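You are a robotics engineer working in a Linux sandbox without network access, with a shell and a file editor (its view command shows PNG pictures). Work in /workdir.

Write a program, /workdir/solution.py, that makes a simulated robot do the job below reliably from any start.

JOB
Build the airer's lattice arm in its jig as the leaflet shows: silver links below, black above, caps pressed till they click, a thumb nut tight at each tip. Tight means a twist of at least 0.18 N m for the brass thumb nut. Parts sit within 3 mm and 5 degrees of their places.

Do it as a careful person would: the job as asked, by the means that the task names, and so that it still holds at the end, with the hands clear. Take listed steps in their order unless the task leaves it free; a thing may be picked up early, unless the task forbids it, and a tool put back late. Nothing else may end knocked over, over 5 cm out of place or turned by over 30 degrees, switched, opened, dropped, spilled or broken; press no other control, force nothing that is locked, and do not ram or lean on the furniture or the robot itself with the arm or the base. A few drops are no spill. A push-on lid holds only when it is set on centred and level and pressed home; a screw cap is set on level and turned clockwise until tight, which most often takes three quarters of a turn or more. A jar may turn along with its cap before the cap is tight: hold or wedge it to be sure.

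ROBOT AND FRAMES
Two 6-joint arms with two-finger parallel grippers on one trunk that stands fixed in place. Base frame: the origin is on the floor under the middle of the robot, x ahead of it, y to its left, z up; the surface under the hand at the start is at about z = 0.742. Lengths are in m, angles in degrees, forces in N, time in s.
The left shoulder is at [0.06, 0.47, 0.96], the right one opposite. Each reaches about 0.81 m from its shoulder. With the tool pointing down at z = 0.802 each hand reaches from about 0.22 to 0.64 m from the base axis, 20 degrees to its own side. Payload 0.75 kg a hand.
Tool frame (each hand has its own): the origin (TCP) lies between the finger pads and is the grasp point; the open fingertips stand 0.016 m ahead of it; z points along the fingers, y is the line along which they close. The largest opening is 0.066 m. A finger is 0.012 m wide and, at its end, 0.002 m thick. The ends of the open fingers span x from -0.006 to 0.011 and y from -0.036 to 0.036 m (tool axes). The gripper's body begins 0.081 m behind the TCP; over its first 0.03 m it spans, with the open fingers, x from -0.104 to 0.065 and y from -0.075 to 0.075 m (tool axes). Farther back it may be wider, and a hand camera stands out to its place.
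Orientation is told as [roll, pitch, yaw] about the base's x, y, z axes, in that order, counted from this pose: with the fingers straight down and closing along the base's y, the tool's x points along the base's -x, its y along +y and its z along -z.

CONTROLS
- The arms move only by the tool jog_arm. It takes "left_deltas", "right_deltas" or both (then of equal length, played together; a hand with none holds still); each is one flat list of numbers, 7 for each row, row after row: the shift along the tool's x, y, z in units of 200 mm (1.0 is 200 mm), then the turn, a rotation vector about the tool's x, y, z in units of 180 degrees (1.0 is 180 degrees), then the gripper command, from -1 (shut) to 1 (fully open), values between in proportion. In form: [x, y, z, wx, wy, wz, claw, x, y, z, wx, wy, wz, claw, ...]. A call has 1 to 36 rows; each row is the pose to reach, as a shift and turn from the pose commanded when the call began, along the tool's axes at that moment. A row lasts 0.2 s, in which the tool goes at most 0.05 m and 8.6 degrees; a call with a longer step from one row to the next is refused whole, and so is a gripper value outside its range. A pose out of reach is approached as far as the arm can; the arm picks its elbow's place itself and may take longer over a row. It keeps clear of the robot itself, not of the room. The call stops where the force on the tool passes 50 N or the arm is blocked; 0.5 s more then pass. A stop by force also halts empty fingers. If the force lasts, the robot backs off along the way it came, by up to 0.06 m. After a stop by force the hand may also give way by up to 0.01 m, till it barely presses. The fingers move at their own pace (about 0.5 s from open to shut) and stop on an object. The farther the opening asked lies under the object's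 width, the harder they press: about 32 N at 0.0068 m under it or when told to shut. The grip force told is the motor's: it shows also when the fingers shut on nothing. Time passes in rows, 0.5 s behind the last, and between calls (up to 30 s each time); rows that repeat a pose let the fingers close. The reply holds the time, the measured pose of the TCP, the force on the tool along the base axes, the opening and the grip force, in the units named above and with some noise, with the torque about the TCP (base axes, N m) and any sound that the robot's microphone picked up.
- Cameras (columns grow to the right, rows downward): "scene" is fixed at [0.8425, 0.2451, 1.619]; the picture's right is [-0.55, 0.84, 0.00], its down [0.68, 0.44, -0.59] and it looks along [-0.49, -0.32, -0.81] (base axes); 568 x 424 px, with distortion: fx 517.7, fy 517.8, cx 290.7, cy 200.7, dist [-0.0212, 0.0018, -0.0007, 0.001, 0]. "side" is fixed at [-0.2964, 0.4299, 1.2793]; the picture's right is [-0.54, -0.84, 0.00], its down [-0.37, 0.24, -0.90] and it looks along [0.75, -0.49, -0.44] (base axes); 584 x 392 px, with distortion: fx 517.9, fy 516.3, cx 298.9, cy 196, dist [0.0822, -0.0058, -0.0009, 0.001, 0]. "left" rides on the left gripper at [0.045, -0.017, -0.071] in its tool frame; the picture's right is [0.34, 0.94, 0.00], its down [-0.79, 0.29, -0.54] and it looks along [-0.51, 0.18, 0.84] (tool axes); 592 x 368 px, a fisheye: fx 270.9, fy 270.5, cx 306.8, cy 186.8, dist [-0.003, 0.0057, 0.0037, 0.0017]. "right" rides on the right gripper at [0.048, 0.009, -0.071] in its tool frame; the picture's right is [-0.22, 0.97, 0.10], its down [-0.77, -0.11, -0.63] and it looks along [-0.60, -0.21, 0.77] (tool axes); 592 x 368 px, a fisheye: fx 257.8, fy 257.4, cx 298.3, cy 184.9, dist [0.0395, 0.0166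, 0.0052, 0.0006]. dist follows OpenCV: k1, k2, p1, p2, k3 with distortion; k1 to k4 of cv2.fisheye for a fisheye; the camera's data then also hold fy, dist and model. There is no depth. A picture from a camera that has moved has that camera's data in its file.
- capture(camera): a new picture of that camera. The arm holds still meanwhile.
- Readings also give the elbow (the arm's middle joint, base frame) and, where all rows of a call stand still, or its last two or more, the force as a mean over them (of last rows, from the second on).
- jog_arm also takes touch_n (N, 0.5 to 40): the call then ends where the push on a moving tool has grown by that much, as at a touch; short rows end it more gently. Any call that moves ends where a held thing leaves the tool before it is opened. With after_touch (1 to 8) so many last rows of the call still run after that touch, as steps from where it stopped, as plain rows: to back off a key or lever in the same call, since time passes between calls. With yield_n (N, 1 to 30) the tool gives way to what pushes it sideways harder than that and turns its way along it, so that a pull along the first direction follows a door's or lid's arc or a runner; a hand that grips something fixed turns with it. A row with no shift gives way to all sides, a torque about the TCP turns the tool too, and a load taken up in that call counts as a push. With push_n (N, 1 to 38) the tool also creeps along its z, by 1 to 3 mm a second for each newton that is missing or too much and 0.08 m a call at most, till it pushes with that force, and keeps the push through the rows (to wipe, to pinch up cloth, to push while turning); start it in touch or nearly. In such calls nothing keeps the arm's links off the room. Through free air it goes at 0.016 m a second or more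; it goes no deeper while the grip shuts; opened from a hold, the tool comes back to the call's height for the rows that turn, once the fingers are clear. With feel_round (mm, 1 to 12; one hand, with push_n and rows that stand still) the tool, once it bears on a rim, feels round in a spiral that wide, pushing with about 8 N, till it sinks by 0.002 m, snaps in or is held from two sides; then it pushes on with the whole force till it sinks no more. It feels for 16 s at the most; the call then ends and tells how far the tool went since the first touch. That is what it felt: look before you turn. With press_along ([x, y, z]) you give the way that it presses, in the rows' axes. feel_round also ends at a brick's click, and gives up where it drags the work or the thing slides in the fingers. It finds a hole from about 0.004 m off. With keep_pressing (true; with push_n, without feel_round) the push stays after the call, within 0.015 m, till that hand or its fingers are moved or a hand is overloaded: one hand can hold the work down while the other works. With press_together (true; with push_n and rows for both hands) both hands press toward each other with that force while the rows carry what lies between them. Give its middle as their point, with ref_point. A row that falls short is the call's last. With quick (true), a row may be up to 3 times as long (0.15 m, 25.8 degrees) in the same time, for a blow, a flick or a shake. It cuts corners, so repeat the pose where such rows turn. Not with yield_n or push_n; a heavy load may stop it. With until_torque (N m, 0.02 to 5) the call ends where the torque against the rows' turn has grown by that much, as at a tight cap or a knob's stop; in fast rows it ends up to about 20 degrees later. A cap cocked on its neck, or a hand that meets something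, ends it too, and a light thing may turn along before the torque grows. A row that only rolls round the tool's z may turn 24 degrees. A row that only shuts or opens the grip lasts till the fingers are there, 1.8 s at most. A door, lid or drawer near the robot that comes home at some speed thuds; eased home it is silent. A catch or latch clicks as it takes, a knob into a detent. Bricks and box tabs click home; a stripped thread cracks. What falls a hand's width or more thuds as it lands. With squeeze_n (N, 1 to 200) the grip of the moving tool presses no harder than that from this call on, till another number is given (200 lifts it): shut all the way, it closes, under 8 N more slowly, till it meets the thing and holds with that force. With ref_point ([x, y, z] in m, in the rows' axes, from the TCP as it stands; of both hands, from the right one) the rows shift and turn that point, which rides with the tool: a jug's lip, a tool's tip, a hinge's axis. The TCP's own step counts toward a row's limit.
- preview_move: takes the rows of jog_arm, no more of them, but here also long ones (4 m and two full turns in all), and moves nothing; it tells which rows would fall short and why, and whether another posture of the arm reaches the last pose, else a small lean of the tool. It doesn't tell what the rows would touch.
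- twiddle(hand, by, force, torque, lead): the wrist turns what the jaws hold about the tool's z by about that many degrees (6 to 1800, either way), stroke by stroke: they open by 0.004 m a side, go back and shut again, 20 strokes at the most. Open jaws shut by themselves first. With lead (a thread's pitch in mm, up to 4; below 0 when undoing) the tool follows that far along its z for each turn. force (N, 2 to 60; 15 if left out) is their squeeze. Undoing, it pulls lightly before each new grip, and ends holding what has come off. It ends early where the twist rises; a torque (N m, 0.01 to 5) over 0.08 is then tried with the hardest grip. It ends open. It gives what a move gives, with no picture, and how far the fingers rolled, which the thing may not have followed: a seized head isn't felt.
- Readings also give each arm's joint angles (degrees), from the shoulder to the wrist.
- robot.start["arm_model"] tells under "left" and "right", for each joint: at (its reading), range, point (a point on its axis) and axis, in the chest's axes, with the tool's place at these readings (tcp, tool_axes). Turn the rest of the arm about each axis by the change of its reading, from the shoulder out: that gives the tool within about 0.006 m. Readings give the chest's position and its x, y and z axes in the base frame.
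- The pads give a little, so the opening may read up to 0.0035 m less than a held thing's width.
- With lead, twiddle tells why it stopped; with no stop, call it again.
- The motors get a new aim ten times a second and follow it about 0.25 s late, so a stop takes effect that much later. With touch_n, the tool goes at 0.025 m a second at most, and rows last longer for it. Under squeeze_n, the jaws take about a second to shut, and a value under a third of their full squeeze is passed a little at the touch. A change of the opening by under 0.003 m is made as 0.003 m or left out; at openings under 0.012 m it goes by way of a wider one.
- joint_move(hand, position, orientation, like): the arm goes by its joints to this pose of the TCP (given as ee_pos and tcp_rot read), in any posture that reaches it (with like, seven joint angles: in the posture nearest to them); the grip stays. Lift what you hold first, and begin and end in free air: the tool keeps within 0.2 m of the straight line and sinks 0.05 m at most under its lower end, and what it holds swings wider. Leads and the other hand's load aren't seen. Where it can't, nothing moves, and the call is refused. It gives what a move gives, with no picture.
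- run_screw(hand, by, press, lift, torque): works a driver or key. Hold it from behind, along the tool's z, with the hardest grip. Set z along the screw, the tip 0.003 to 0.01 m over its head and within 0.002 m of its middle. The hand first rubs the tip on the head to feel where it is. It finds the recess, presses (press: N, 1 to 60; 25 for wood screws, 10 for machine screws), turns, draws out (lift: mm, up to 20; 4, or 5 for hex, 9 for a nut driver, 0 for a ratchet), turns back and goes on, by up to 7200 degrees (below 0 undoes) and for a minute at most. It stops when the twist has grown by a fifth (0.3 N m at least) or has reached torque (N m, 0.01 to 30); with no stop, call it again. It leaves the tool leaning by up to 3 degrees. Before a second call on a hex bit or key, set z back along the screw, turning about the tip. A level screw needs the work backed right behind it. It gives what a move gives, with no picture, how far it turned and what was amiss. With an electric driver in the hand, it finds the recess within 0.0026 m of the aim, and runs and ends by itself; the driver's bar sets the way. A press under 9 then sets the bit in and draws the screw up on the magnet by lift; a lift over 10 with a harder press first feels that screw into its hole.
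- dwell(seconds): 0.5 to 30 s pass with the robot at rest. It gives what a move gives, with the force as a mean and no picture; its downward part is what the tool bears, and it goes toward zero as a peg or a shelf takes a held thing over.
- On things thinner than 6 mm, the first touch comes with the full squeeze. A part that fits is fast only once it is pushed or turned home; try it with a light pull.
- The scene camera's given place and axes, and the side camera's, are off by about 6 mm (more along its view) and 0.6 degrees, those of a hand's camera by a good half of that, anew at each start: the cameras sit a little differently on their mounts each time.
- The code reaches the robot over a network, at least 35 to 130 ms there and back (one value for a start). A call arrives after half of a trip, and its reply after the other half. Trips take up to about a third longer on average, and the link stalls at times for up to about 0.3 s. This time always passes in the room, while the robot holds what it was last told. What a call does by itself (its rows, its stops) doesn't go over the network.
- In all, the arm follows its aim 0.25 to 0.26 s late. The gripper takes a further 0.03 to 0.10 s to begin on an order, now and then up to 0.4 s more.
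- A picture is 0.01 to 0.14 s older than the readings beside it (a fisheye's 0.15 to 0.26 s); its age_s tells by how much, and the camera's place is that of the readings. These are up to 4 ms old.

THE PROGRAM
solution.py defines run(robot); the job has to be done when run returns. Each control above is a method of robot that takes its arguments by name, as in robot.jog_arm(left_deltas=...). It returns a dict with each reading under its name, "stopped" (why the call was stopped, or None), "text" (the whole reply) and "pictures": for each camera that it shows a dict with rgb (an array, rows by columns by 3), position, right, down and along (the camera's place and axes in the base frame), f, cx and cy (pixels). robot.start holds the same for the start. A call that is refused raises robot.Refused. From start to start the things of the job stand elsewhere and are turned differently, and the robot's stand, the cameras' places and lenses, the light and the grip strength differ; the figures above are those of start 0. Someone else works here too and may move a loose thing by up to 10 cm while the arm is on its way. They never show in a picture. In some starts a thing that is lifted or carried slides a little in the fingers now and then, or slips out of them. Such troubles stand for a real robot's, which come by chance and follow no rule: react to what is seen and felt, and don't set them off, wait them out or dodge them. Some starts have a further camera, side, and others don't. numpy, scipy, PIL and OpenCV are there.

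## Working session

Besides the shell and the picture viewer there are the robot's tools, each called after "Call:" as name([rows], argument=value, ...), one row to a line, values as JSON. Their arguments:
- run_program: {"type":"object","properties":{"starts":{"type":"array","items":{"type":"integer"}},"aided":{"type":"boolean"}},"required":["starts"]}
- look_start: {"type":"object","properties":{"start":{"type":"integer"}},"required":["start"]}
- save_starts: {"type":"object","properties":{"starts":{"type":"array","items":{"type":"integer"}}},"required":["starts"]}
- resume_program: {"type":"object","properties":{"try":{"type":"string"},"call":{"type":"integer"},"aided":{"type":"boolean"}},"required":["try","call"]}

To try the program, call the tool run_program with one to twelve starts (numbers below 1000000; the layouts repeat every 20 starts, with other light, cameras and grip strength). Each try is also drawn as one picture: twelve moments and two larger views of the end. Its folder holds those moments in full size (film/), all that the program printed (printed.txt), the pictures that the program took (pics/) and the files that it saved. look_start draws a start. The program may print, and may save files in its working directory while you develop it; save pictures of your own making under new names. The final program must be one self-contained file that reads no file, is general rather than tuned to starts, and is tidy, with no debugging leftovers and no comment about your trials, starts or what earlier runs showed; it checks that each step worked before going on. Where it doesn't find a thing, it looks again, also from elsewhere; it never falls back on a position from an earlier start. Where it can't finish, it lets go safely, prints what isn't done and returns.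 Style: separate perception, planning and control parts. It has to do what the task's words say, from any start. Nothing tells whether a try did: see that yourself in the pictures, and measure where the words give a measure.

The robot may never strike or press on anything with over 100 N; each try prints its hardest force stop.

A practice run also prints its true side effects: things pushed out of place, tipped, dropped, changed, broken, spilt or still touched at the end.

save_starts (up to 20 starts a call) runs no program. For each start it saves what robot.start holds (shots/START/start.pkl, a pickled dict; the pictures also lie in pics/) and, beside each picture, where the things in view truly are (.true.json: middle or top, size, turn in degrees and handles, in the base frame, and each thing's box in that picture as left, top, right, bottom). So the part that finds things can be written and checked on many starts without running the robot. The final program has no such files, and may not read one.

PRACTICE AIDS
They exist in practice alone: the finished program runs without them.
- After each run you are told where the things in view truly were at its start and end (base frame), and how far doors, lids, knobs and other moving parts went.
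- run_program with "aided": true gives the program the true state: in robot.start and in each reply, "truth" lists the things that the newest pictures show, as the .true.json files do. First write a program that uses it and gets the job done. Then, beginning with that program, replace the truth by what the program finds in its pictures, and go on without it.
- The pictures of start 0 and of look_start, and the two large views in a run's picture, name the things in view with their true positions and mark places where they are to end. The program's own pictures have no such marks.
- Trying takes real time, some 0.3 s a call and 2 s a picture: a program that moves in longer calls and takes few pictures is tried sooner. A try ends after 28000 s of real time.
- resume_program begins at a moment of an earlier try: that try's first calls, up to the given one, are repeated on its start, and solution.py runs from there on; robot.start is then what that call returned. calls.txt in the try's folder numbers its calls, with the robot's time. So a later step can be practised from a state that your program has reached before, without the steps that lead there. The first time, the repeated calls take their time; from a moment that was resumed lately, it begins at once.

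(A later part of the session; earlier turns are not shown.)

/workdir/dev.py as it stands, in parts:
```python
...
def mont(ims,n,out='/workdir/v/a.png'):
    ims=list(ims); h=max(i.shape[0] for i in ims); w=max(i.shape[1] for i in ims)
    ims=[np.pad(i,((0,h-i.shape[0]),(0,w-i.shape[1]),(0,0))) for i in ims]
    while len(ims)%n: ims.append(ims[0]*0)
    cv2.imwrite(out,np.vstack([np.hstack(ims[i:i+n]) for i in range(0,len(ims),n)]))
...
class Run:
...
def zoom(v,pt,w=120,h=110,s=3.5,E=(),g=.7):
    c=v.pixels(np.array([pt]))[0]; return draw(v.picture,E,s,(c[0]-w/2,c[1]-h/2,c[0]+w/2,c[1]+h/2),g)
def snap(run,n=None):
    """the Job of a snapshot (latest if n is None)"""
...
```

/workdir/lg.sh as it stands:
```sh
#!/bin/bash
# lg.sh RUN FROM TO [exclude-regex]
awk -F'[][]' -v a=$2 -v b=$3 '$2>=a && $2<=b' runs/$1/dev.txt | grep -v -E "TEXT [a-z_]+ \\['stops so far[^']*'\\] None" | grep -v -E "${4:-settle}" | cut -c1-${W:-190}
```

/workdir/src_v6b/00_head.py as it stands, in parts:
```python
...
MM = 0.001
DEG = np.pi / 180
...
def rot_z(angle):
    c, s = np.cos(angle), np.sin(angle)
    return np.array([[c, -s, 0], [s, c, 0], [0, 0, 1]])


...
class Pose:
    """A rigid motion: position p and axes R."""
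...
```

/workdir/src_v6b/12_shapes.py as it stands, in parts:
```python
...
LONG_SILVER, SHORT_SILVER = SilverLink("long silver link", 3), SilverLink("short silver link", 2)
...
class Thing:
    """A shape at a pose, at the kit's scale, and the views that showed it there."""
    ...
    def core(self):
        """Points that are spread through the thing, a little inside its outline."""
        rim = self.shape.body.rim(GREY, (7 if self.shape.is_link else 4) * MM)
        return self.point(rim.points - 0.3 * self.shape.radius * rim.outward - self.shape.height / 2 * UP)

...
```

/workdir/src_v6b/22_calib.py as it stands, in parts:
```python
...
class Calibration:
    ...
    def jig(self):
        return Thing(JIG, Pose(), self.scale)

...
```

```bash
cd /workdir && cat src/12_shapes.py
```

```text
class Prism:
    """An upright solid: all within radius of the segment a-b, from low to high."""

    def __init__(self, a, b, radius, low, high):
        self.a, self.b = np.array(a[:2], float), np.array(b[:2], float)
        self.radius, self.low, self.high = radius, low, high

    def hides(self, points, eye, margin):
        """Whether the solid, grown by margin, lies between the points and the eye."""
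        rise = np.maximum(eye[2] - points[:, 2], 1e-6)
        enter = np.maximum((self.low - margin - points[:, 2]) / rise, 0)
        leave = (self.high + margin - points[:, 2]) / rise
        shares = np.linspace(enter, leave, 7)[..., None]
        path = points[:, :2] + shares * (eye[:2] - points[:, :2])
        return (leave > enter) & (segment_distance(path, self.a, self.b).min(0) < self.radius + margin)

    def rim(self, contrast, spacing=2 * MM):
        """The outline of the top face."""
        a, b = np.r_[self.a, self.high], np.r_[self.b, self.high]
        count = int(np.pi * self.radius / spacing) + 2
        if norm(b - a) == 0:
            return Edges.arc(a, self.radius, contrast, 2 * count)
        side = np.cross(UP, unit(b - a))
        first = np.arctan2(side[1], side[0])
        return Edges.join(
            [Edges.arc(a, self.radius, contrast, count, first, np.pi),
             Edges.arc(b, self.radius, contrast, count, first + np.pi, np.pi)]
            + [Edges.line(a + self.radius * out, b + self.radius * out, out, contrast,
                          int(norm(b - a) / spacing / 1.5)) for out in (side, -side)])

    def silhouette(self, eye, contrast, spacing=2 * MM):
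        """The outline as it is seen from the eye."""
        rim = self.rim(contrast, spacing)
        facing = np.sum(rim.outward * (eye - rim.points), -1) > 0
        top = rim[facing != (eye[2] > self.high)]
        foot = rim[facing != (eye[2] < self.low)].placed(Pose((0, 0, self.low - self.high)))
        return Edges.join([top, foot] + self.flanks(eye, contrast, spacing))

    def flanks(self, eye, contrast, spacing=2 * MM):
        """The two upright lines that bound a cylinder as it is seen from the eye."""
        toward = eye[:2] - self.a
        if norm(self.b - self.a) > 0 or norm(toward) < 2 * self.radius:
            return []
        slant = norm(toward) / norm(eye - np.r_[self.a, self.high])
        lines = []
        for sign in (1, -1):
            angle = np.arctan2(toward[1], toward[0]) + sign * np.arccos(self.radius / norm(toward))
            out = rot_z(angle)[:, 0]
            foot = np.r_[self.a, 0] + self.radius * out
            lines.append(Edges.line(foot + self.low * UP, foot + self.high * UP, out, contrast,
                                    int((self.high - self.low) * slant / spacing) + 1))
        return lines


def cylinder(centre, radius, low, high):
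    return Prism(centre, centre, radius, low, high)


# The kit's sizes are given at scale 1; its true scale is measured with the jig.
PITCH = 75 * MM
SPLAY = 40 * DEG

# Crossings of the lattice as (across, along), link by link in the leaflet's
# order.  A short link's second crossing is a tip of the arm.
SILVER_SEATS = [((-1, 0), (0, -1), (1, -2)), ((-1, 2), (0, 1), (1, 0)), ((-1, -2), (0, -3)), ((1, 2), (0, 3))]
BLACK_SEATS = [((-1, 0), (0, 1), (1, 2)), ((-1, -2), (0, -1), (1, 0)), ((-1, 2), (0, 3)), ((1, -2), (0, -3))]
TIPS = [(0, 3), (0, -3)]
PIVOTS = [crossing for seat in SILVER_SEATS for crossing in seat if crossing not in TIPS]


def node(crossing):
    """Where a crossing lies in the jig's frame."""
    return PITCH * np.array([crossing[0] * np.sin(SPLAY), crossing[1] * np.cos(SPLAY), 0])


def spans(seats):
    return [(node(a), node(b)) for seat in seats for a, b in zip(seat, seat[1:])]


class JigShape:
    """The blue plate.  Its frame has x away from the robot and y along the arm."""

    name = "jig"
    half = np.array([68.9, 195.15, 0]) * MM
    foot = -4.05 * MM
    ground = -6.3 * MM
    seat = 13.7 * MM
    socket_top = 12.9 * MM
    stripe_top = 1.26 * MM

    def __init__(self):
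        sockets = [node(crossing) for crossing in PIVOTS + TIPS]
        self.posts = [cylinder((a + b) / 2, 3.6 * MM, 0, 16.8 * MM) for a, b in spans(BLACK_SEATS)]
        self.solids = [cylinder(centre, 9.35 * MM, 0, self.socket_top) for centre in sockets] + self.posts
        self.stripes = [Prism(a, b, 4.11 * MM, 0, self.stripe_top) for a, b in spans(SILVER_SEATS)]
        self.marks = [Edges.arc(centre + self.socket_top * UP, 6.1 * MM, -LIGHT, 16) for centre in sockets]
        for a, b in spans(SILVER_SEATS):
            inset, side = 11 * MM * unit(b - a), np.cross(UP, unit(b - a))
            for out in (side, -side):
                shift = 4.11 * MM * out + self.stripe_top * UP
                self.marks.append(Edges.line(a + inset + shift, b - inset + shift, out, -BLUE, 12))

    def edges(self, eye):
        corners = self.half * [(1, 1, 0), (-1, 1, 0), (-1, -1, 0), (1, -1, 0), (1, 1, 0)]
        lines = []
        for a, b in zip(corners, corners[1:]):
            out = unit(a + b)
            drop = self.foot * UP * (out @ (eye - a) > 0)
            lines.append(Edges.line(a + drop, b + drop, out, BLUE, int(norm(b - a) / (4 * MM))))
        return Edges.join(lines + self.marks)


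class LinkShape:
    """A flat link along x, with its underside at z = 0.  Fingers that take it reach below that by the overlap."""

    is_link = True
    toppled = False
    overlap = 3 * MM
    slack = 0

    def __init__(self, name, joints):
        self.name = name
        self.joints = PITCH * np.outer(np.arange(joints) - (joints - 1) / 2, [1, 0, 0])
        self.body = Prism(self.joints[0], self.joints[-1], self.radius, 0, self.height)
        self.solids = [self.body]
        self.symmetries = [0, np.pi]


class SilverLink(LinkShape):
    """A link with pins above and their heads below; a short one has its brass stud at +x."""

    radius = 8.0 * MM
    height = 3.0 * MM
    washer_top = 4.0 * MM
    pin_top = 18.6 * MM
    stud_top = 21.2 * MM
    foot = -5.2 * MM
    slack = 2.3 * MM

    def __init__(self, name, joints):
        super().__init__(name, joints)
        tops = [self.pin_top] * joints
        if joints == 2:
            tops[1], self.symmetries = self.stud_top, [0]
        self.pins = [cylinder(joint, 3.1 * MM, self.washer_top, top) for joint, top in zip(self.joints, tops)]
        self.solids += self.pins
        self.on_back, self.on_edge = LinkOnBack(name, joints), LinkOnEdge(name, joints)

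    def edges(self, eye):
        washers = Edges.join([Edges.arc(joint + self.washer_top * UP, 6 * MM, -LIGHT, 24) for joint in self.joints])
        far_rims = washers[np.sum(washers.outward * unit(eye - washers.points), -1) < 0.1]
        return Edges.join([self.body.rim(GREY + 0.6 * LIGHT, 1.5 * MM), far_rims])

    @staticmethod
    def likeness(looks, wood):
        return ramp(looks @ GREY, -0.27, -0.12) * ramp((looks - wood) @ LIGHT, -0.65, -0.4)


class LinkOnBack(LinkShape):
    """A silver link with its pins down.  Set on flat ground with a bank, it tips onto its edge."""

    radius, height = SilverLink.radius, SilverLink.height
    head_top = 6.5 * MM
    foot = height - SilverLink.pin_top
    toppled = True
    bank = 25 * DEG
    likeness = staticmethod(SilverLink.likeness)

    def __init__(self, name, joints):
        super().__init__(name, joints)
        self.solids += [cylinder(joint, 5.3 * MM, self.height, self.head_top) for joint in self.joints]

    def edges(self, eye):
        return self.body.rim(GREY + 0.6 * LIGHT, 1.5 * MM)


class LinkOnEdge(LinkShape):
    """The upper edge of a silver link with its pins toward +y.  Set on a rack with a bank, it tips upright.

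    The link's faces don't count, since they mirror the ground.
    """

    radius, height = 2 * MM, 1 * MM
    foot = height - 2 * SilverLink.radius
    toppled = True
    overlap = 7.5 * MM
    bank = 40 * DEG

    def __init__(self, name, joints):
        super().__init__(name, joints)
        self.symmetries = [0]
        self.solids += [Prism(joint - (0, 4 * MM, 0), joint + (0, 12 * MM, 0), 4 * MM, self.foot, -2 * MM)
                        for joint in self.joints]

    def edges(self, eye):
        rim = self.body.rim(GREY + 0.6 * LIGHT, 1.3 * MM)
        return rim[abs(rim.points[:, :1] - self.joints[:, 0]).min(1) > 8 * MM]

    @staticmethod
    def likeness(looks, wood):
        """Thin grey lines, but not the grey into which blue and wood blend where they meet."""
        ridges = cv2.morphologyEx(looks @ np.c_[1.5 * LIGHT, BLUE, -BLUE, RED], cv2.MORPH_TOPHAT, np.ones((15, 15)))
        return cv2.dilate(SilverLink.likeness(looks, wood) * ramp(ridges.max(2), 0.15, 0.3), np.ones((3, 3)))


class BlackLink(LinkShape):
    radius = 7.9 * MM
    height = 4.0 * MM
    hole = 3.6 * MM
    foot = 0.0
    slack = 4 * MM

    def edges(self, eye):
        contrast = 0.7 * (GREY - LIGHT)
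        holes = Edges.join([Edges.arc(joint + self.height * UP, self.hole, -contrast, 16) for joint in self.joints])
        sight = unit(eye - holes.points)
        near_rims = holes[(np.sum(holes.outward * sight, -1) > -0.05) & (sight[:, 2] > 0.68)]
        return Edges.join([self.body.silhouette(eye, contrast, 1.5 * MM), near_rims])

    @staticmethod
    def likeness(looks, wood):
        return ramp(looks @ GREY, -0.3, -0.15) * ramp((looks - wood) @ LIGHT, 0, -0.3)


class RoundShape:
    """A cap or nut, standing on z = 0 as it is fitted."""

    foot = 0.0
    is_link = toppled = False
    joints = np.zeros((1, 3))
    symmetries = np.arange(0, 360, 15) * DEG

    def __init__(self):
        self.body = cylinder((0, 0), self.radius, 0, self.height)
        self.solids = [self.body]


class CapShape(RoundShape):
    name = "cap"
    radius = 7.3 * MM
    height = 12.4 * MM
    slack = 5 * MM

    def edges(self, eye):
        return self.body.silhouette(eye, RED, 1.2 * MM)

    @staticmethod
    def likeness(looks, wood):
        return ramp((looks - wood) @ RED, 0.35, 0.75)


class NutShape(RoundShape):
    """A knurled wheel on a narrower collar."""

    name = "thumb nut"
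    radius = 12.35 * MM
    height = 11.9 * MM
    collar = 2.8 * MM
    hole = 2.9 * MM
    slack = 10 * MM
    lead = 1 * MM

    def edges(self, eye):
        """Only the wheel's face and the bore's mouth count, since the sides mirror whatever is near."""
        face, mouth = (self.height, self.height) if eye[2] > self.height / 2 else (self.collar, 0)
        rim = Edges.arc(face * UP, self.radius, BRASS + 0.3 * LIGHT, 54)
        far_rim = rim[np.sum(rim.outward * unit(eye - rim.points), -1) < 0.1]
        return Edges.join([far_rim, Edges.arc(mouth * UP, self.hole, -LIGHT, 24)])

    @staticmethod
    def likeness(looks, wood):
        return ramp((looks - wood) @ BRASS, 0.12, 0.35)


JIG, CAP, NUT = JigShape(), CapShape(), NutShape()
LONG_SILVER, SHORT_SILVER = SilverLink("long silver link", 3), SilverLink("short silver link", 2)
LONG_BLACK, SHORT_BLACK = BlackLink("long black link", 3), BlackLink("short black link", 2)


class Fingers:
    """The fingers in the tool's frame, from points (x, distance behind the pad, z) in mm."""

    END = 15.6 * MM
    FRONT = 8.35 * MM
    PAD = np.array([3.5, 0, 11.4]) * MM
    CORNER = np.array([FRONT, 0, END])
    BODY = grid(np.linspace(-104, 65, 8), np.linspace(-75, 75, 7), [-81]) * MM
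    BLADE = [(8.4, 0, 15.6), (8.4, 2.2, 15.6), (-1.4, 0, 15.6), (-1.4, 2.2, 15.6), (16, 3.5, -22),
             (16, 18, -22), (-31, 8, -68), (-31, 35, -68), (10, 8, -68), (10, 35, -68)]
    KNUCKLE = [(16, 4, -22), (16, 22, -22), (21, 5, -32), (21, 24, -32), (20, 6, -44),
               (20, 30, -44), (12, 8, -68), (12, 40, -68), (0, 8, -68), (0, 40, -68)]

    ENVELOPE = np.concatenate([np.linspace(a, b, 6) * [1, sign, 1] * MM for sign in (1, -1) for a, b in (
        ((8, 32, 16), (25, 60, -45)), ((25, 60, -45), (25, 75, -95)), ((50, 15, -74), (62, 10, -82)),
        ((-2, 32, 16), (-25, 62, -45)), ((-25, 62, -45), (-25, 75, -95)), ((-97, 18, -90), (-108, 18, -123)))])

    @staticmethod
    def points(points, sign, opening):
        return (np.array(points) * MM + [0, opening / 2, 0]) * [1, sign, 1]

    @classmethod
    def edges(cls, opening):
        lines = []
        for sign in (1, -1):
            for a, b, out, count in (((8.35, 2.2, 15.6), (14.7, 15.3, -15.5), (1, sign, 0), 20),
                                     ((7.3, 0, 15.6), (-0.4, 0, 15.6), (0, -sign, 1), 12),
                                     ((-1.4, 0, 15.6), (-17.5, 4.4, -29.5), (0, -sign, 0), 25)):
                lines.append(Edges.line(*cls.points([a, b], sign, opening), out, -LIGHT, count))
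        return Edges.join(lines)

    @classmethod
    def outline(cls, opening):
        """Points along the corners of both blades, from the tips up."""
        tips, roots = np.array(cls.BLADE[:4]), [(16, 3.5, -22), (16, 18, -22), (-15, 3.5, -22), (-15, 18, -22)]
        points = np.concatenate([tips + share * (roots - tips) for share in (0, 0.1, 0.2, 0.4, 0.7, 1)])
        points = np.r_[points, (tips[:2] + tips[2:]) / 2]
        return np.concatenate([cls.points(points, sign, opening) for sign in (1, -1)])

    @classmethod
    def hulls(cls, opening):
        for sign, corners in itertools.product((1, -1), (cls.BLADE, cls.KNUCKLE)):
            pairs = itertools.combinations(cls.points(corners, sign, opening), 2)
            yield np.concatenate([np.linspace(a, b, 6) for a, b in pairs])


class Thing:
    """A shape at a pose, at the kit's scale, and the views that showed it there."""

    def __init__(self, shape, pose, scale, views=()):
        self.shape, self.pose, self.scale, self.views = shape, pose, scale, list(views)

    def at(self, pose):
        return Thing(self.shape, pose, self.scale, self.views)

    def turned(self, turn):
        """The thing turned about its middle, by a turn that is given in the outer frame."""
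        return self.at(Pose(self.middle, turn) @ self.pose.shifted(-self.middle))

    def end_for_end(self):
        """A link turned round, or a cap or nut turned over."""
        return self.turned(rot(np.pi * self.pose.R[:, 2 if self.shape.is_link else 1]))

    def alikes(self):
        """The thing in all poses that make no difference to it."""
        return [self.at(self.pose @ Pose(R=rot_z(turn))) for turn in self.shape.symmetries]

    def point(self, local):
        return self.pose(np.asarray(local) * self.scale)

    def local(self, points):
        return self.pose.inverse()(points) / self.scale

    @property
    def middle(self):
        return self.point(self.shape.height / 2 * UP)

    @property
    def joints(self):
        return self.point(self.shape.joints)

    @property
    def width(self):
        return 2 * self.shape.radius * self.scale

    @property
    def bottom(self):
        """The height of the thing's lowest point."""
        ends = self.point([joint + z * UP for joint in self.shape.joints for z in (self.shape.foot, self.shape.height)])
        return ends[:, 2].min() - self.width / 2 * np.sin(self.pose.tilt)

    def core(self):
        """Points that are spread through the thing, a little inside its outline."""
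        rim = self.shape.body.rim(GREY, (7 if self.shape.is_link else 4) * MM)
        return self.point(rim.points - 0.3 * self.shape.radius * rim.outward - self.shape.height / 2 * UP)

    def distance(self, points):
        """How far the points are from the thing's outline, seen from above."""
        a, b = self.point(self.shape.joints[[0, -1]] + self.shape.height / 2 * UP)[:, :2]
        return segment_distance(points[..., :2], a, b) - self.shape.radius * self.scale

    def sits_in(self, place):
        """Whether the thing is down in a place, but for its shape's slack."""
        return self.pose.tilt < 15 * DEG and any(
            norm(apart[:, :2]).max() < 3 * MM and abs(apart[:, 2]).max() < self.shape.slack
            for apart in (alike.joints - place.joints for alike in self.alikes()))

    def solids(self):
        """Upright solids that enclose the thing."""
        solids = []
        for solid in self.shape.solids:
            ends = self.point([np.r_[end, z] for end in (solid.a, solid.b) for z in (solid.low, solid.high)])
            radius = solid.radius * self.scale
            solids.append(Prism(ends[0], ends[-1], radius, ends[:, 2].min(),
                                ends[:, 2].max() + radius * np.sin(self.pose.tilt)))
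        return solids

    def hides(self, points, eye, margin):
        points, eye = self.local(points), self.local(eye)
        return np.any([solid.hides(points, eye, margin) for solid in self.shape.solids], 0)


class ArmModel:
    """An arm's nominal kinematics: waist, shoulder, elbow, forearm roll, wrist pitch and roll."""

    def __init__(self, side, start):
        model = start["arm_model"][side]
        shoulder, elbow, wrist = np.array(model["point"])[[1, 3, 5]]
        self.side = side
        self.signs = np.array([-1, 1, 1, -1, 1, -1]) if side == "left" else np.ones(6)
        self.shoulder = start["chest position"] + shoulder
        self.upper, self.fore, self.hand = norm(np.diff([shoulder, elbow, wrist, model["tcp"]], axis=0))
        self.bend = np.arccos((elbow - shoulder)[2] / self.upper) - model["at"][1] * DEG

    def frames(self, q):
        """The tool's pose, and a point on each joint's axis and that axis."""
        waist = rot_z(q[0])
        elbow = self.shoulder + self.upper * (waist @ rot_y(q[1] + self.bend))[:, 2]
        fore = waist @ rot_y(q[1] + q[2]) @ rot_z(q[3])
        wrist = elbow + self.fore * fore[:, 2]
        tool = fore @ rot_y(q[4]) @ rot_z(q[5])
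        points = [self.shoulder, self.shoulder, elbow, wrist, wrist, wrist]
        axes = [UP, waist[:, 1], waist[:, 1], fore[:, 2], fore[:, 1], tool[:, 2]]
        return Pose(wrist + self.hand * tool[:, 2], tool), points, axes

    def pose(self, q):
        return self.frames(q)[0]

    def rates(self, q, focus=(0, 0, 0)):
        """Shift of a point of the tool, and the tool's turn, for a turn of each joint."""
        tool, points, axes = self.frames(q)
        return np.r_[np.cross(axes, tool(focus) - np.array(points)).T, np.array(axes).T]

    def joints(self, tool):
        """The joint angles for a pose; one that is out of reach gives a straight arm."""
        wrist = tool((0, 0, -self.hand)) - self.shoulder
        cosine = (wrist @ wrist - self.upper ** 2 - self.fore ** 2) / (2 * self.upper * self.fore)
        elbow = np.arccos(np.clip(cosine, -1, 1))
        waist = np.arctan2(wrist[1], wrist[0])
        shoulder = np.arctan2(norm(wrist[:2]), wrist[2]) - np.arctan2(
            self.fore * np.sin(elbow), self.upper + self.fore * np.cos(elbow))
        rest = (rot_z(waist) @ rot_y(shoulder + elbow)).T @ tool.R
        return np.array([waist, shoulder - self.bend, elbow + self.bend, np.arctan2(rest[1, 2], rest[0, 2]),
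                         np.arccos(np.clip(rest[2, 2], -1, 1)), np.arctan2(rest[2, 1], -rest[2, 0])])

    def read_pose(self, reply):
        turn = Rotation.from_euler("xyz", reply[self.side + "_tcp_rot"], degrees=True).as_matrix()
        return Pose(reply[self.side + "_ee_pos"], turn @ rot_y(np.pi))

    def read_joints(self, reply):
        """The told joint angles, made finer with the told pose."""
        q = np.delete(reply[self.side + "_joint angles"], 2) * DEG * self.signs
        weight = np.repeat([7.0, 1.0], 3)
        rates = weight[:, None] * self.rates(q)
        miss = weight * self.pose(q).step_to(self.read_pose(reply))
        return q + np.linalg.solve(rates.T @ rates + np.eye(6), rates.T @ miss)
```

```bash
cd /workdir && cat dev.py; cat t77.py; cat t62.py; cat t45.py; cat rec.py
```

```text
import glob,pickle,sys,json,os
for _f in sorted(glob.glob('/workdir/src/*.py')): exec(compile(open(_f).read(),_f,'exec'))
np.set_printoptions(precision=2,legacy='1.25',suppress=True,linewidth=200)
def start(i): return pickle.load(open(f'/workdir/shots/{i}/start.pkl','rb'))
def truth(i):
    T={}
    for f in glob.glob(f'/workdir/shots/{i}/pics/*.true.json'):
        for t in json.load(open(f))['things']: T[(t['name'],tuple(t['centre']))]=t
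    return list(T.values())
def readpose(r,side): return Pose(r[side+'_ee_pos'],Rotation.from_euler('xyz',r[side+'_tcp_rot'],degrees=True).as_matrix()@np.diag([-1.,1,-1]))
def draw(pic,edges_list,s=2,box=None,g=.7,agrees=None):
    im=(255*(np.clip(pic.rgb[:,:,::-1],0,255)/255.)**g).astype(np.uint8)
    im[pic.usable==0]=im[pic.usable==0]*.6+np.array([40,0,40])
    x0,y0,x1,y1=[int(v) for v in (box if box is not None else (0,0,im.shape[1],im.shape[0]))]
    im=cv2.warpAffine(im,np.array([[s,0,(.5-x0)*s-.5],[0,s,(.5-y0)*s-.5]],float),(int((x1-x0)*s),int((y1-y0)*s)),flags=cv2.INTER_CUBIC)
    for k,e in enumerate(edges_list):
        uv=(pic.project(e.points if hasattr(e,'points') else e)-[x0,y0]+.5)*s-.5
        for j,(u,v) in enumerate(uv):
            col=[(0,255,0),(0,255,255),(255,0,255),(255,255,0)][k%4]
            if agrees is not None and k==0 and not agrees[j]: col=(0,0,255)
            if abs(u)<5000 and abs(v)<5000: cv2.circle(im,(int(u*16),int(v*16)),14,col,-1,cv2.LINE_AA,4)
    return im
def mont(ims,n,out='/workdir/v/a.png'):
    ims=list(ims); h=max(i.shape[0] for i in ims); w=max(i.shape[1] for i in ims)
    ims=[np.pad(i,((0,h-i.shape[0]),(0,w-i.shape[1]),(0,0))) for i in ims]
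    while len(ims)%n: ims.append(ims[0]*0)
    cv2.imwrite(out,np.vstack([np.hstack(ims[i:i+n]) for i in range(0,len(ims),n)]))
def load(run): return pickle.load(open(f'/workdir/runs/{run}/log.pkl','rb'))
def replay_views(run,upto=None):
    """calibration and views (dict call index -> view) of a logged run"""
    L=load(run); st=L[0][2]
    fixed=[View(p,p.told) for p in (Picture(st['pictures'][c]) for c in('scene','side') if c in st['pictures'])]
    cal=Calibration({s:ArmModel(s,st) for s in SIDES}); cal.rough_jig=find_jig(fixed,.757)
    C={s:HandCamera(s,st,cal) for s in SIDES}; items=[(s,s,st['pictures'][s],st) for s in SIDES]; last=st
    for i,(n,k,r) in enumerate(L[:upto]):
        if n=='capture':
            if k['camera'] in SIDES: items.append((i,k['camera'],r['pictures'][k['camera']],last))
        elif 'left_ee_pos' in r: last=r
    V={}
    for rep in range(2):
        for i,s,d,r in (items[:14] if rep==0 else items):
            V[i]=C[s].view(d,cal.arms[s].read_joints(r),r[s+'_gripper_width'],()); V[i].side=s; V[i].saw=C[s].saw_jig
    return cal,V,L
def ortho(view,frame,x0,x1,y0,y1,z,cell=.001):
    xs=np.arange(x1,x0,-cell); ys=np.arange(y1,y0,-cell); P=frame(grid(xs,ys,[z]).reshape(len(xs),len(ys),3))
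    px=view.pixels(P); im=sample(view.picture.rgb,px)*view.picture.shows(px)[...,None]
    return (255*(np.clip(im[:,:,::-1],0,255)/255.)**.7).astype(np.uint8).copy()
SV=(1,2,3,4,5,11,12,13,15,35)
def survey(i):
    cal,V,T=pickle.load(open(f'/workdir/sv/{i}.pkl','rb'))
    for v in V: v.picture.rgb=v.picture.rgb.astype(np.float32)
    return cal,V,T
def tthings(cal,T):
    out=[]
    for t in T:
        sh={'long silver link':LONG_SILVER,'short silver link':SHORT_SILVER,'long black link':LONG_BLACK,'short black link':SHORT_BLACK,'red pivot cap':CAP,'brass thumb nut':NUT}.get(t['name'])
        if sh: 
            th=Thing(sh,cal.base()@Pose(np.r_[t['centre'][:2],t['foot_top_z'][0]-sh.foot*cal.scale],rot_z(t['yaw']*DEG)),cal.scale); th.t=t; out.append(th)
    return out
def commands(L,side):
    """per call: (index, commanded joints, measured joints, reply)"""
    A=ArmModel(side,L[0][2]); cmd=None; out=[]
    for i,(n,k,r) in enumerate(L):
        if n=='joint_move' and k['hand']==side: cmd=readpose({side+'_ee_pos':k['position'],side+'_tcp_rot':k['orientation']},side)
        elif n=='jog_arm' and side+'_deltas' in k and cmd:
            d=np.array(k[side+'_deltas'][-7:]); cmd=cmd@Pose(d[:3]*.2,rot(d[3:6]*np.pi))
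            if r['stopped'] or len(k)>1+('squeeze_n' in k): cmd=None; continue
        else:
            if k.get('hand')==side: cmd=None
            continue
        out.append((i,A.joints(cmd),A.read_joints(r),r))
    return A,out
VERBOSE=[]
def dbg(*a):
    if VERBOSE: print(*a)
SH={s.name:s for s in(CAP,NUT,LONG_SILVER,SHORT_SILVER,LONG_BLACK,SHORT_BLACK)}
SH.update({s.name+type(s).__name__:s for p in(LONG_SILVER,SHORT_SILVER) for s in(p.on_back,p.on_edge)})
def ps(p): return '(%.1f %.1f %.1f y%.1f t%.1f)'%(*(p.p*1e3),p.yaw/DEG,p.tilt/DEG)
class Run:
    def __init__(s,run): s.L=load(run); s.K=pickle.load(open(f'/workdir/runs/{run}/keep.pkl','rb'))
    def __getitem__(s,i):
        k=s.K[i]; n,kw,r=s.L[i]; p=Picture(r['pictures'][kw['camera']],k['white']); p.usable=np.unpackbits(k['usable'])[:p.usable.size].reshape(p.usable.shape)
        v=View(p,Pose(*k['cam']),Pose(*k['tool'])); T=lambda t:t and Thing(SH[t[0]],Pose(t[1],t[2]),t[3])
        v.things=[T(t) for t in k['things']]; v.held=T(k['held']); v.side=kw['camera']; return v
def show(R,ids,n=3,s=1,zoom=None,marks=True):
    ims=[]
    for i in ids:
        v=R[i]; ts=v.things+([v.held.at(v.tool@v.held.pose)] if v.held else [])
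        E=[v.edges_of(t,[k for k in ts if k is not t]).placed(v.into@t.pose,t.scale) for t in ts] if marks else []
        c=v.pixels(v.tool([[.01,0,.012]]))[0]; box=zoom and (c[0]-zoom[0]/2,c[1]-zoom[1]/2,c[0]+zoom[0]/2,c[1]+zoom[1]/2)
        im=draw(v.picture,[Edges.join(E)] if E else [],s,box); cv2.putText(im,str(i),(2,14),0,.5,(0,255,255)); ims.append(im)
    mont(ims,n)
def zoom(v,pt,w=120,h=110,s=3.5,E=(),g=.7):
    c=v.pixels(np.array([pt]))[0]; return draw(v.picture,E,s,(c[0]-w/2,c[1]-h/2,c[0]+w/2,c[1]+h/2),g)
def snap(run,n=None):
    """the Job of a snapshot (latest if n is None)"""
    ns=sorted(int(f.split('snap')[1][:-4]) for f in glob.glob(f'/workdir/runs/{run}/snap*.pkl')); n=max(k for k in ns if n is None or k<=n)
    class U(pickle.Unpickler):
        def persistent_load(s,k):
            if isinstance(k,tuple): return np.load(f'/workdir/runs/{run}/big{k[1]}.npz')['a'].astype(k[2])
            return None if k in('robot','refused') else eval(k)
    return U(open(f'/workdir/runs/{run}/snap{n}.pkl','rb')).load()
from dev import *
R=Run('032_start1'); ims=[]; B=snap('032_start1').bench
for i,p in [(189,(-60,206,5)),(191,(-60,206,5)),(357,(-22,221,25)),(369,(-22,221,5)),(371,(-22,221,5)),(387,(-22,221,5)),(389,(-22,221,5)),(418,(-22,221,5))]:
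    i=min(R.K,key=lambda k:abs(k-i)); v=R[i]; im=zoom(v,np.array(p)*MM,360,240,1.45); cv2.putText(im,f'{i} h{v.camera.p[2]*1e3:.0f}',(2,14),0,.5,(0,255,255)); ims.append(im)
mont(ims,3)
from dev import *
# views beside their likeness maps:  t62.py RUN shape calls...
run=sys.argv[1]; R=Run(run); J=snap(run); B=J.bench; shape=globals()[sys.argv[2]]; ims=[]
for i in map(int,sys.argv[3:]):
    i=min(R.K,key=lambda k:abs(k-i)); v=R[i]; im=draw(v.picture,[],1); cv2.putText(im,str(i),(2,14),0,.5,(0,255,255))
    ims+=[im,cv2.resize(cv2.cvtColor(np.uint8(255*B.board.likeness(shape,v)),cv2.COLOR_GRAY2BGR),None,fx=.5,fy=1)]
mont([np.hstack(ims[k:k+2]) for k in range(0,len(ims),2)],2)
from dev import *
R=Run(sys.argv[1]); ids=[int(a) for a in sys.argv[2:]]
show(R,[min(R.K,key=lambda k:abs(k-i)) for i in ids],n=2,s=1.4)

# ---- dev recorder ----
import pickle as _pk, time as _tm, traceback as _tb
np.set_printoptions(precision=2,legacy='1.25',suppress=True,linewidth=200)
_OUT=open('dev.txt','w')
def dbg(*a):
    print(f'[{len(Rec.log)-1}]',*a,file=_OUT,flush=True)
    if a[0]=='!!! TROUBLE': print(len(Rec.log)-1,*a[1:])
class Rec:
    log=[]
    def __init__(s,robot): s.r=robot; s.start=robot.start; s.Refused=robot.Refused; s.log.append(('start',{},robot.start))
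    def __getattr__(s,name):
        def call(**k):
            try: r=getattr(s.r,name)(**k)
            except s.r.Refused as e: dbg('REFUSED',name,e); raise
            s.log.append((name,k,r))
            extra=[l for l in r['text'].split('\n') if not l.startswith(('time_s','left_','right_','chest','taken','stops so far')) and 'joints allow' not in l]
            if extra or r['stopped']: dbg('TEXT',name,extra,r['stopped'])
            return r
        return call
_run=run
def run(robot):
    try: _run(Rec(robot))
    except Exception: dbg(_tb.format_exc()); print(_tb.format_exc()[-600:])
    finally: dbg('cpu',_tm.process_time()); _pk.dump(Rec.log,open('log.pkl','wb')); _pk.dump(_KEEP,open('keep.pkl','wb'))
def ps(p): return '(%.1f %.1f %.1f y%.1f t%.1f)'%(*(p.p*1e3),p.yaw/DEG,p.tilt/DEG)
_KEEP={}
def _raw(t): return t and (t.shape.name+type(t.shape).__name__*t.shape.toppled,t.pose.p,t.pose.R,t.scale)
def keep(rig,v,things,held):
    C=rig.cameras[rig.side]; d=rig.calibration.tool(rig.side,rig.hand.joints).step_to(v.tool)
    dbg('look',rig.side,C.saw_jig,C.fit.count,round(C.fit.share,2),d[:3]*1e3,d[3:]/DEG)
    _KEEP[len(Rec.log)-1]=dict(cam=(v.camera.p,v.camera.R),tool=(v.tool.p,v.tool.R),things=[_raw(t) for t in things],held=_raw(held),usable=np.packbits(v.picture.usable),white=v.picture.white)
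class _P(_pk.Pickler):
    def persistent_id(s,o):
        if isinstance(o,Rec): return 'robot'
        if o is s.refused: return 'refused'
        if isinstance(o,type) and globals().get(o.__name__) is o: return o.__name__
        if isinstance(o,np.ndarray) and o.size>1e5:
            if id(o) not in _BIG: _BIG[id(o)]=(len(_BIG),o); np.savez_compressed(f'big{len(_BIG)-1}.npz',a=np.clip(o+.5*(o.dtype!=np.uint8),0,255).astype(np.uint8))
            return ('big',_BIG[id(o)][0],str(o.dtype))
        for n in('JIG','CAP','NUT','LONG_SILVER','SHORT_SILVER','LONG_BLACK','SHORT_BLACK'):
            if o is globals()[n]: return n
        if isinstance(o,(LinkOnBack,LinkOnEdge)): return ('LONG' if len(o.joints)==3 else 'SHORT')+'_SILVER.on_'+type(o).__name__[6:].lower()
_BIG={}
def snapshot(J):
    with open(f'snap{len(Rec.log)-1}.pkl','wb') as f: p=_P(f); p.refused=J.troubles[1]; p.dump(J)
    dbg('SNAP',len(J.bench.fitted))
def upgrade(J):
    m=J.rig.microphone
    if hasattr(m,'clicks'): m.snaps,m.pops=m.clicks,0; del m.clicks
    for h in J.rig.hands.values():
        f=h.friction
        if not hasattr(f,'learnt'): f.learnt=np.array([f.drift,f.forward-f.FORWARD,f.backward-f.BACKWARD])
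def restore(robot,path):
    class U(_pk.Unpickler):
        def persistent_load(s,n):
            if isinstance(n,tuple): return np.load(path[:path.rindex('/')]+f'/big{n[1]}.npz')['a'].astype(n[2])
            return robot if n=='robot' else robot.Refused if n=='refused' else eval(n)
    return U(open(path,'rb')).load()
if globals().get('SNAP'):
    def _run(robot):
        J=restore(robot,SNAP); upgrade(J); del LEAFLET[len(J.bench.fitted)+STEPS:]
        for side,h in J.rig.hands.items():
            q=h.joints; h._read(robot.start)
            if abs(q-h.joints).max()>DEG:
                h._lose_aim(); h.trim=Pose(); print('moved',side)
                if h.arm.pose(h.joints).p[2]<.9 or abs(h.arm.pose(h.joints).p[1])<.33: J.rig.side=side
        try: J.go_on()
        finally: J.withdraw()
else: del LEAFLET[STEPS:]
if globals().get('DROP',0)<0:
    _rng=None; _bring=Fitter.bring; _count=Counter()
    def _b(s,goal,snug):
        global _rng
        _rng=_rng or np.random.default_rng(int(abs(Rec.log[0][2]['left_ee_pos'][0])*1e4))
        key=len(s.bench.fitted)
        if snug and not _count[key] and _rng.random()<-DROP:
            _count[key]+=1; h=s.rig.hand; a=above(h.pose); b=above(s._tool_at(goal)); h.glide(a)
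            for k in range(200):
                m=a.nudged(a.step_to(b)*_rng.uniform(0,1)).shifted([_rng.uniform(-.06,0),0,.012])@Pose(R=rot((_rng.choice([-1,1])*_rng.uniform(45,55)*DEG,0,0)))
                if s.planner.strain(h.side,m)<9: break
            h.travel(m); h.open_to(.04); dbg('INJECTED TOPPLE',ps(m),k); print(len(Rec.log),'injected topple')
            h.glide(m@Pose((0,0,-.04))); h.travel(Pose(m.p,a.R).raised(.02)); raise Failed('injected')
        return _bring(s,goal,snug)
    Fitter.bring=_b
elif globals().get('DROP'):
    _rng=None; _armed=[False]; _bring=Fitter.bring; _travel=Hand.travel; _count=Counter()
    def _b(s,goal,snug):
        global _rng
        _rng=_rng or np.random.default_rng(int(abs(Rec.log[0][2]['left_ee_pos'][0])*1e4))
        key=(goal.shape.name,*np.round(goal.middle[:2],2)); _armed[0]=snug and _count[key]<DROP and _rng.random()<DROP; _count[key]+=1
        try: return _bring(s,goal,snug)
        finally: _armed[0]=False
    def _t(s,goal):
        if _armed[0]: _armed[0]='go'
        return _travel(s,goal)
    def _jog(s,**k):
        if _armed[0]=='go':
            _armed[0]=False; key=next(iter(k)); r=np.reshape(k[key],(-1,7)); n=int(_rng.uniform(.3,.85)*(len(r)-4))
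            r[n:n+3,6]=2*(Rec.log[-1][2][key[:-7]+'_gripper_width']+.012)/.066-1; k[key]=r.ravel().tolist(); dbg('INJECTED DROP at row',n,'of',len(r)); print(len(Rec.log),'injected drop')
        return Rec.__getattr__(s,'jog_arm')(**k)
    Fitter.bring=_b; Hand.travel=_t; Rec.jog_arm=_jog
```

```bash
cd /workdir && cat > t90.py <<'E'
from dev import *
run='033_start10'; R=Run(run); ims=[]; B=snap(run).bench
th=Thing(SHORT_SILVER.on_edge,Pose(np.array([-47.2,200,10])*MM,rot_z(-156.5*DEG)),B.board.jig.scale)
for i in (399,402,404,418,431,444):
    v=R[i]; im=zoom(v,th.middle,240,180,2,[v.into(th.core())]); cv2.putText(im,f'{i} h{v.camera.p[2]*1e3:.0f}',(2,14),0,.5,(0,255,255)); ims.append(im)
mont(ims,3)
E
python t90.py
```

```text
(no output)
```

View /workdir/v/a.png

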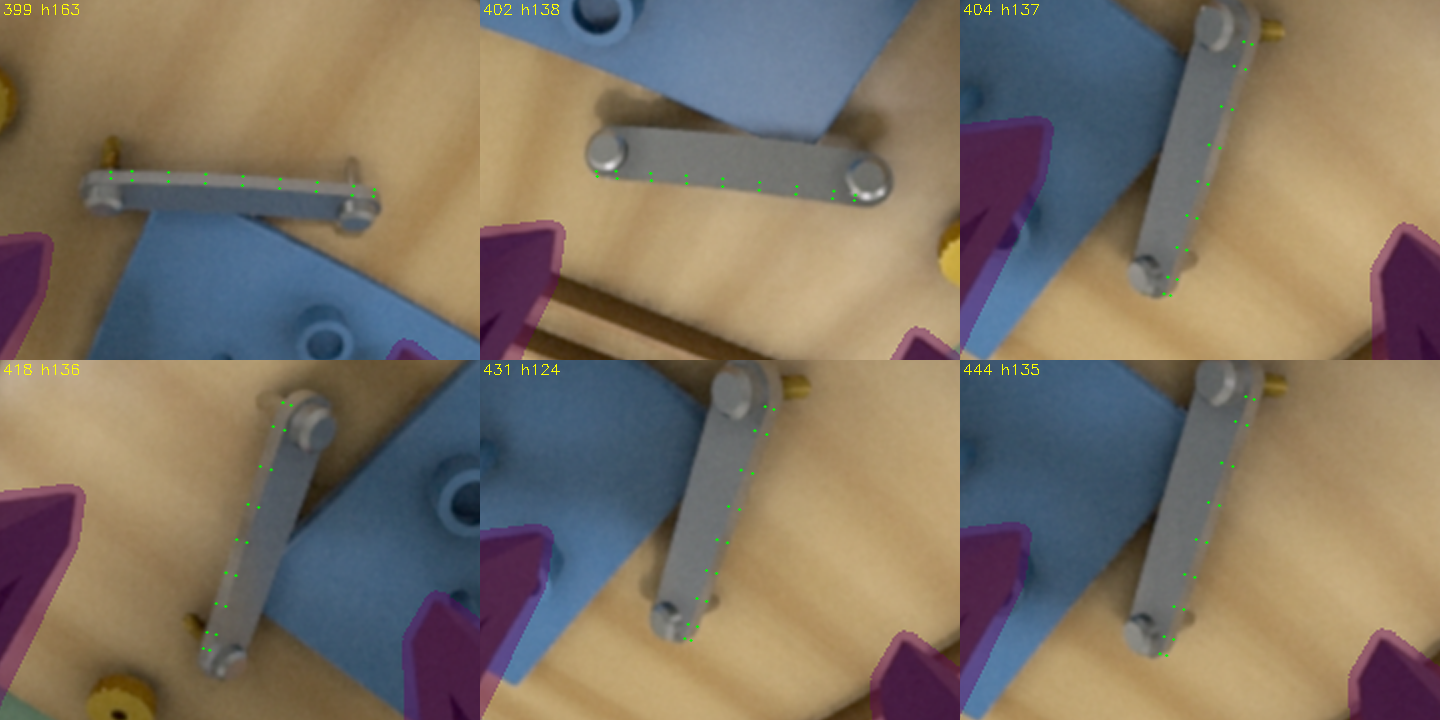

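```bash
cd /workdir && W=220 ./lg.sh 033_start16 210 400 'settle|look|sink|mottl|lead|SNAP'; cat runs/033_start16/printed.txt | head -30
```

```text
[212] shut 14.8 16.3 [ 0.69 -0.04  0.2 ]
[215] TEXT jog_arm ['heard: thud'] None
[215] INJECTED TOPPLE (-139.2 249.6 78.6 y95.4 t130.3) 1
[216] TEXT jog_arm ['heard: thud'] None
[217] !!! TROUBLE injected
[225] follow short silver link LinkOnEdge (62.0 94.0 7.3 y90.0 t0.0) 0.46
[227] follow short silver link LinkOnEdge (62.0 142.0 7.3 y90.0 t0.0) 0.3
[233] follow short silver link LinkOnEdge (30.0 136.0 7.3 y126.0 t0.0) 0.32
[238] identify short silver link [(41, 0.34, '(17.5 153.0 2.1 y134.4 t6.1)'), (41, 0.34, '(17.5 153.0 2.1 y134.4 t6.1)'), (24, 0.2, '(15.8 151.6 16.4 y132.2 t0.0)')]
[238]   colour 0.57 (27.2 143.1 3.6 y134.4 t6.1) LinkOnEdge
[240] follow short silver link LinkOnEdge (20.0 156.0 7.3 y126.0 t0.0) 0.25
[245] identify short silver link [(40, 0.33, '(17.3 152.8 1.7 y135.1 t7.2)'), (60, 0.5, '(26.3 145.5 4.8 y130.0 t0.0)'), (29, 0.24, '(23.7 143.3 16.3 y130.0 t0.0)')]
[245]   colour 0.56 (29.5 141.7 4.8 y130.0 t0.0) LinkOnEdge
[247] follow short silver link LinkOnEdge (62.0 -62.0 7.3 y90.0 t0.0) 0.37
[249] follow short silver link LinkOnEdge (24.0 196.0 7.3 y0.0 t0.0) 0.28
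[253] identify short silver link [(46, 0.38, '(20.9 152.7 2.2 y126.4 t7.6)'), (46, 0.38, '(20.9 152.7 2.2 y126.4 t7.6)'), (28, 0.23, '(22.8 154.3 16.3 y129.5 t0.0)')]
[253]   colour 0.58 (19.7 154.3 2.0 y-53.6 t7.6) LinkOnEdge
[259] follow short silver link LinkOnEdge (8.0 -190.0 7.3 y0.0 t0.0) 0.3
[264] follow short silver link LinkOnEdge (-22.0 -158.0 7.3 y132.0 t0.0) 0.33
[268] identify short silver link [(41, 0.34, '(-27.4 -143.9 3.1 y122.8 t6.6)'), (48, 0.4, '(-26.5 -148.8 3.7 y132.3 t8.0)'), (27, 0.22, '(-26.8 -149.1 16.5 y130.2 t0.0)')]
[268]   colour 0.56 (-19.2 -156.8 2.1 y-47.7 t8.0) LinkOnEdge
[270] follow short silver link LinkOnEdge (-32.0 -140.0 7.3 y132.0 t0.0) 0.41
[275] identify short silver link [(53, 0.44, '(-18.3 -154.6 5.2 y130.0 t0.2)'), (53, 0.44, '(-18.3 -154.6 5.2 y130.0 t0.2)'), (26, 0.22, '(-15.7 -152.5 16.3 y129.6 t0.0)')]
[275]   colour 0.57 (-17.7 -155.3 5.2 y130.0 t0.2) LinkOnEdge
[280] === PLAN short silver link  left 3.2 lean 20 [ 1.91  0.   13.49] True (-81.4 309.4 7.9 y-84.5 t0.0) (-24.5 -146.2 13.9 y-50.0 t0.0)
[283] confirm short silver link 99 0.91 [-0.25  0.18 -0.7 ] [-0.16  0.6   0.  ] [-0.   -0.   -0.06] 0.86
[287] confirm short silver link 95 0.87 [ 0.31 -0.24  0.04] [0.22 0.12 0.01] [-0.  -0.   0.1] 0.83
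[295] shut 14.8 16.3 [-0.58 -0.44 -0.2 ]
[297] track 63 0.83 [-0.18 -0.09  0.  ] | slid 68 0.88 [-0.24 -0.05 -0.5 ] [ 0.01 -0.38  0.05] 
[301] track 58 0.76 [ 0.08 -0.03  0.  ] | slid 63 0.83 [ 0.   -0.03 -0.22] [ 0.   -0.36 -0.01] 
[313] left -0.3 entry 4.5
[321] SEATED (162, 0.86, array([ 0.42, -1.03, -0.09]), array([ 0.18, -0.  , -0.06])) (161, 0.85, array([ 0.39, -1.03, -0.04]), array([ 0.  ,  0.  , -0.13]))
[328] follow short silver link LinkOnEdge (14.0 152.0 7.3 y132.0 t0.0) 0.41
[333] identify short silver link [(42, 0.35, '(17.3 152.9 1.8 y134.6 t6.3)'), (59, 0.49, '(23.8 143.7 0.5 y130.1 t0.1)'), (31, 0.26, '(23.0 143.0 16.2 y130.1 t0.0)')]
[333]   colour 0.56 (18.7 149.8 0.5 y-49.9 t0.1) LinkOnEdge
[338] follow short silver link LinkOnEdge (62.0 -156.0 7.3 y90.0 t0.0) 0.32
[347] follow short silver link LinkOnEdge (30.0 -188.0 7.3 y0.0 t0.0) 0.28
[353] follow short silver link LinkOnEdge (62.0 -56.0 7.3 y90.0 t0.0) 0.41
[355] follow short silver link LinkOnEdge (26.0 140.0 7.3 y135.0 t0.0) 0.29
[360] identify short silver link [(41, 0.34, '(17.5 153.1 2.1 y134.2 t6.1)'), (41, 0.34, '(17.5 153.1 2.1 y134.2 t6.1)'), (30, 0.25, '(15.8 151.5 16.4 y131.4 t0.0)')]
[360]   colour 0.57 (27.2 143.1 3.6 y134.2 t6.1) LinkOnEdge
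[364] follow short silver link LinkOnEdge (62.0 92.0 7.3 y90.0 t0.0) 0.42
[370] !!! TROUBLE no short silver link was found within reach
[380] follow short silver link LinkOnEdge (62.0 84.0 7.3 y90.0 t0.0) 0.44
[382] follow short silver link LinkOnEdge (62.0 132.0 7.3 y90.0 t0.0) 0.3
[386] follow short silver link LinkOnEdge (20.0 156.0 7.3 y126.0 t0.0) 0.25
[391] identify short silver link [(53, 0.44, '(31.7 139.4 4.8 y130.1 t0.0)'), (53, 0.44, '(31.7 139.4 4.8 y130.1 t0.0)'), (26, 0.22, '(29.2 137.3 16.2 y130.5 t0.0)')]
[391]   colour 0.56 (28.4 143.2 4.8 y130.1 t0.0) LinkOnEdge
[393] follow short silver link LinkOnEdge (30.0 136.0 7.3 y120.0 t0.0) 0.29
[398] identify short silver link [(39, 0.32, '(17.6 153.2 2.3 y134.3 t6.1)'), (39, 0.32, '(17.6 153.2 2.3 y134.3 t6.1)'), (25, 0.21, '(15.9 151.7 16.4 y131.9 t0.0)')]
[398]   colour 0.56 (27.4 143.3 3.8 y134.3 t6.1) LinkOnEdge
[400] follow short silver link LinkOnEdge (62.0 -66.0 7.3 y90.0 t0.0) 0.41
64 injected topple
65 injected
131 injected topple
132 injected
190 the short silver link does not lie as it was seen
216 injected topple
217 injected
370 no short silver link was found within reach
427 no short silver link was found within reach
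478 no short silver link was found within reach
531 no short silver link was found within reach
590 no short silver link was found within reach
645 no short silver link was found within reach
694 no short silver link was found within reach
749 no short silver link was found within reach
798 no short silver link was found within reach
855 no short silver link was found within reach
906 no short silver link was found within reach
960 no short silver link was found within reach
Stopped: no short silver link was found within reach.
Not fitted: 1 x short silver link.
```

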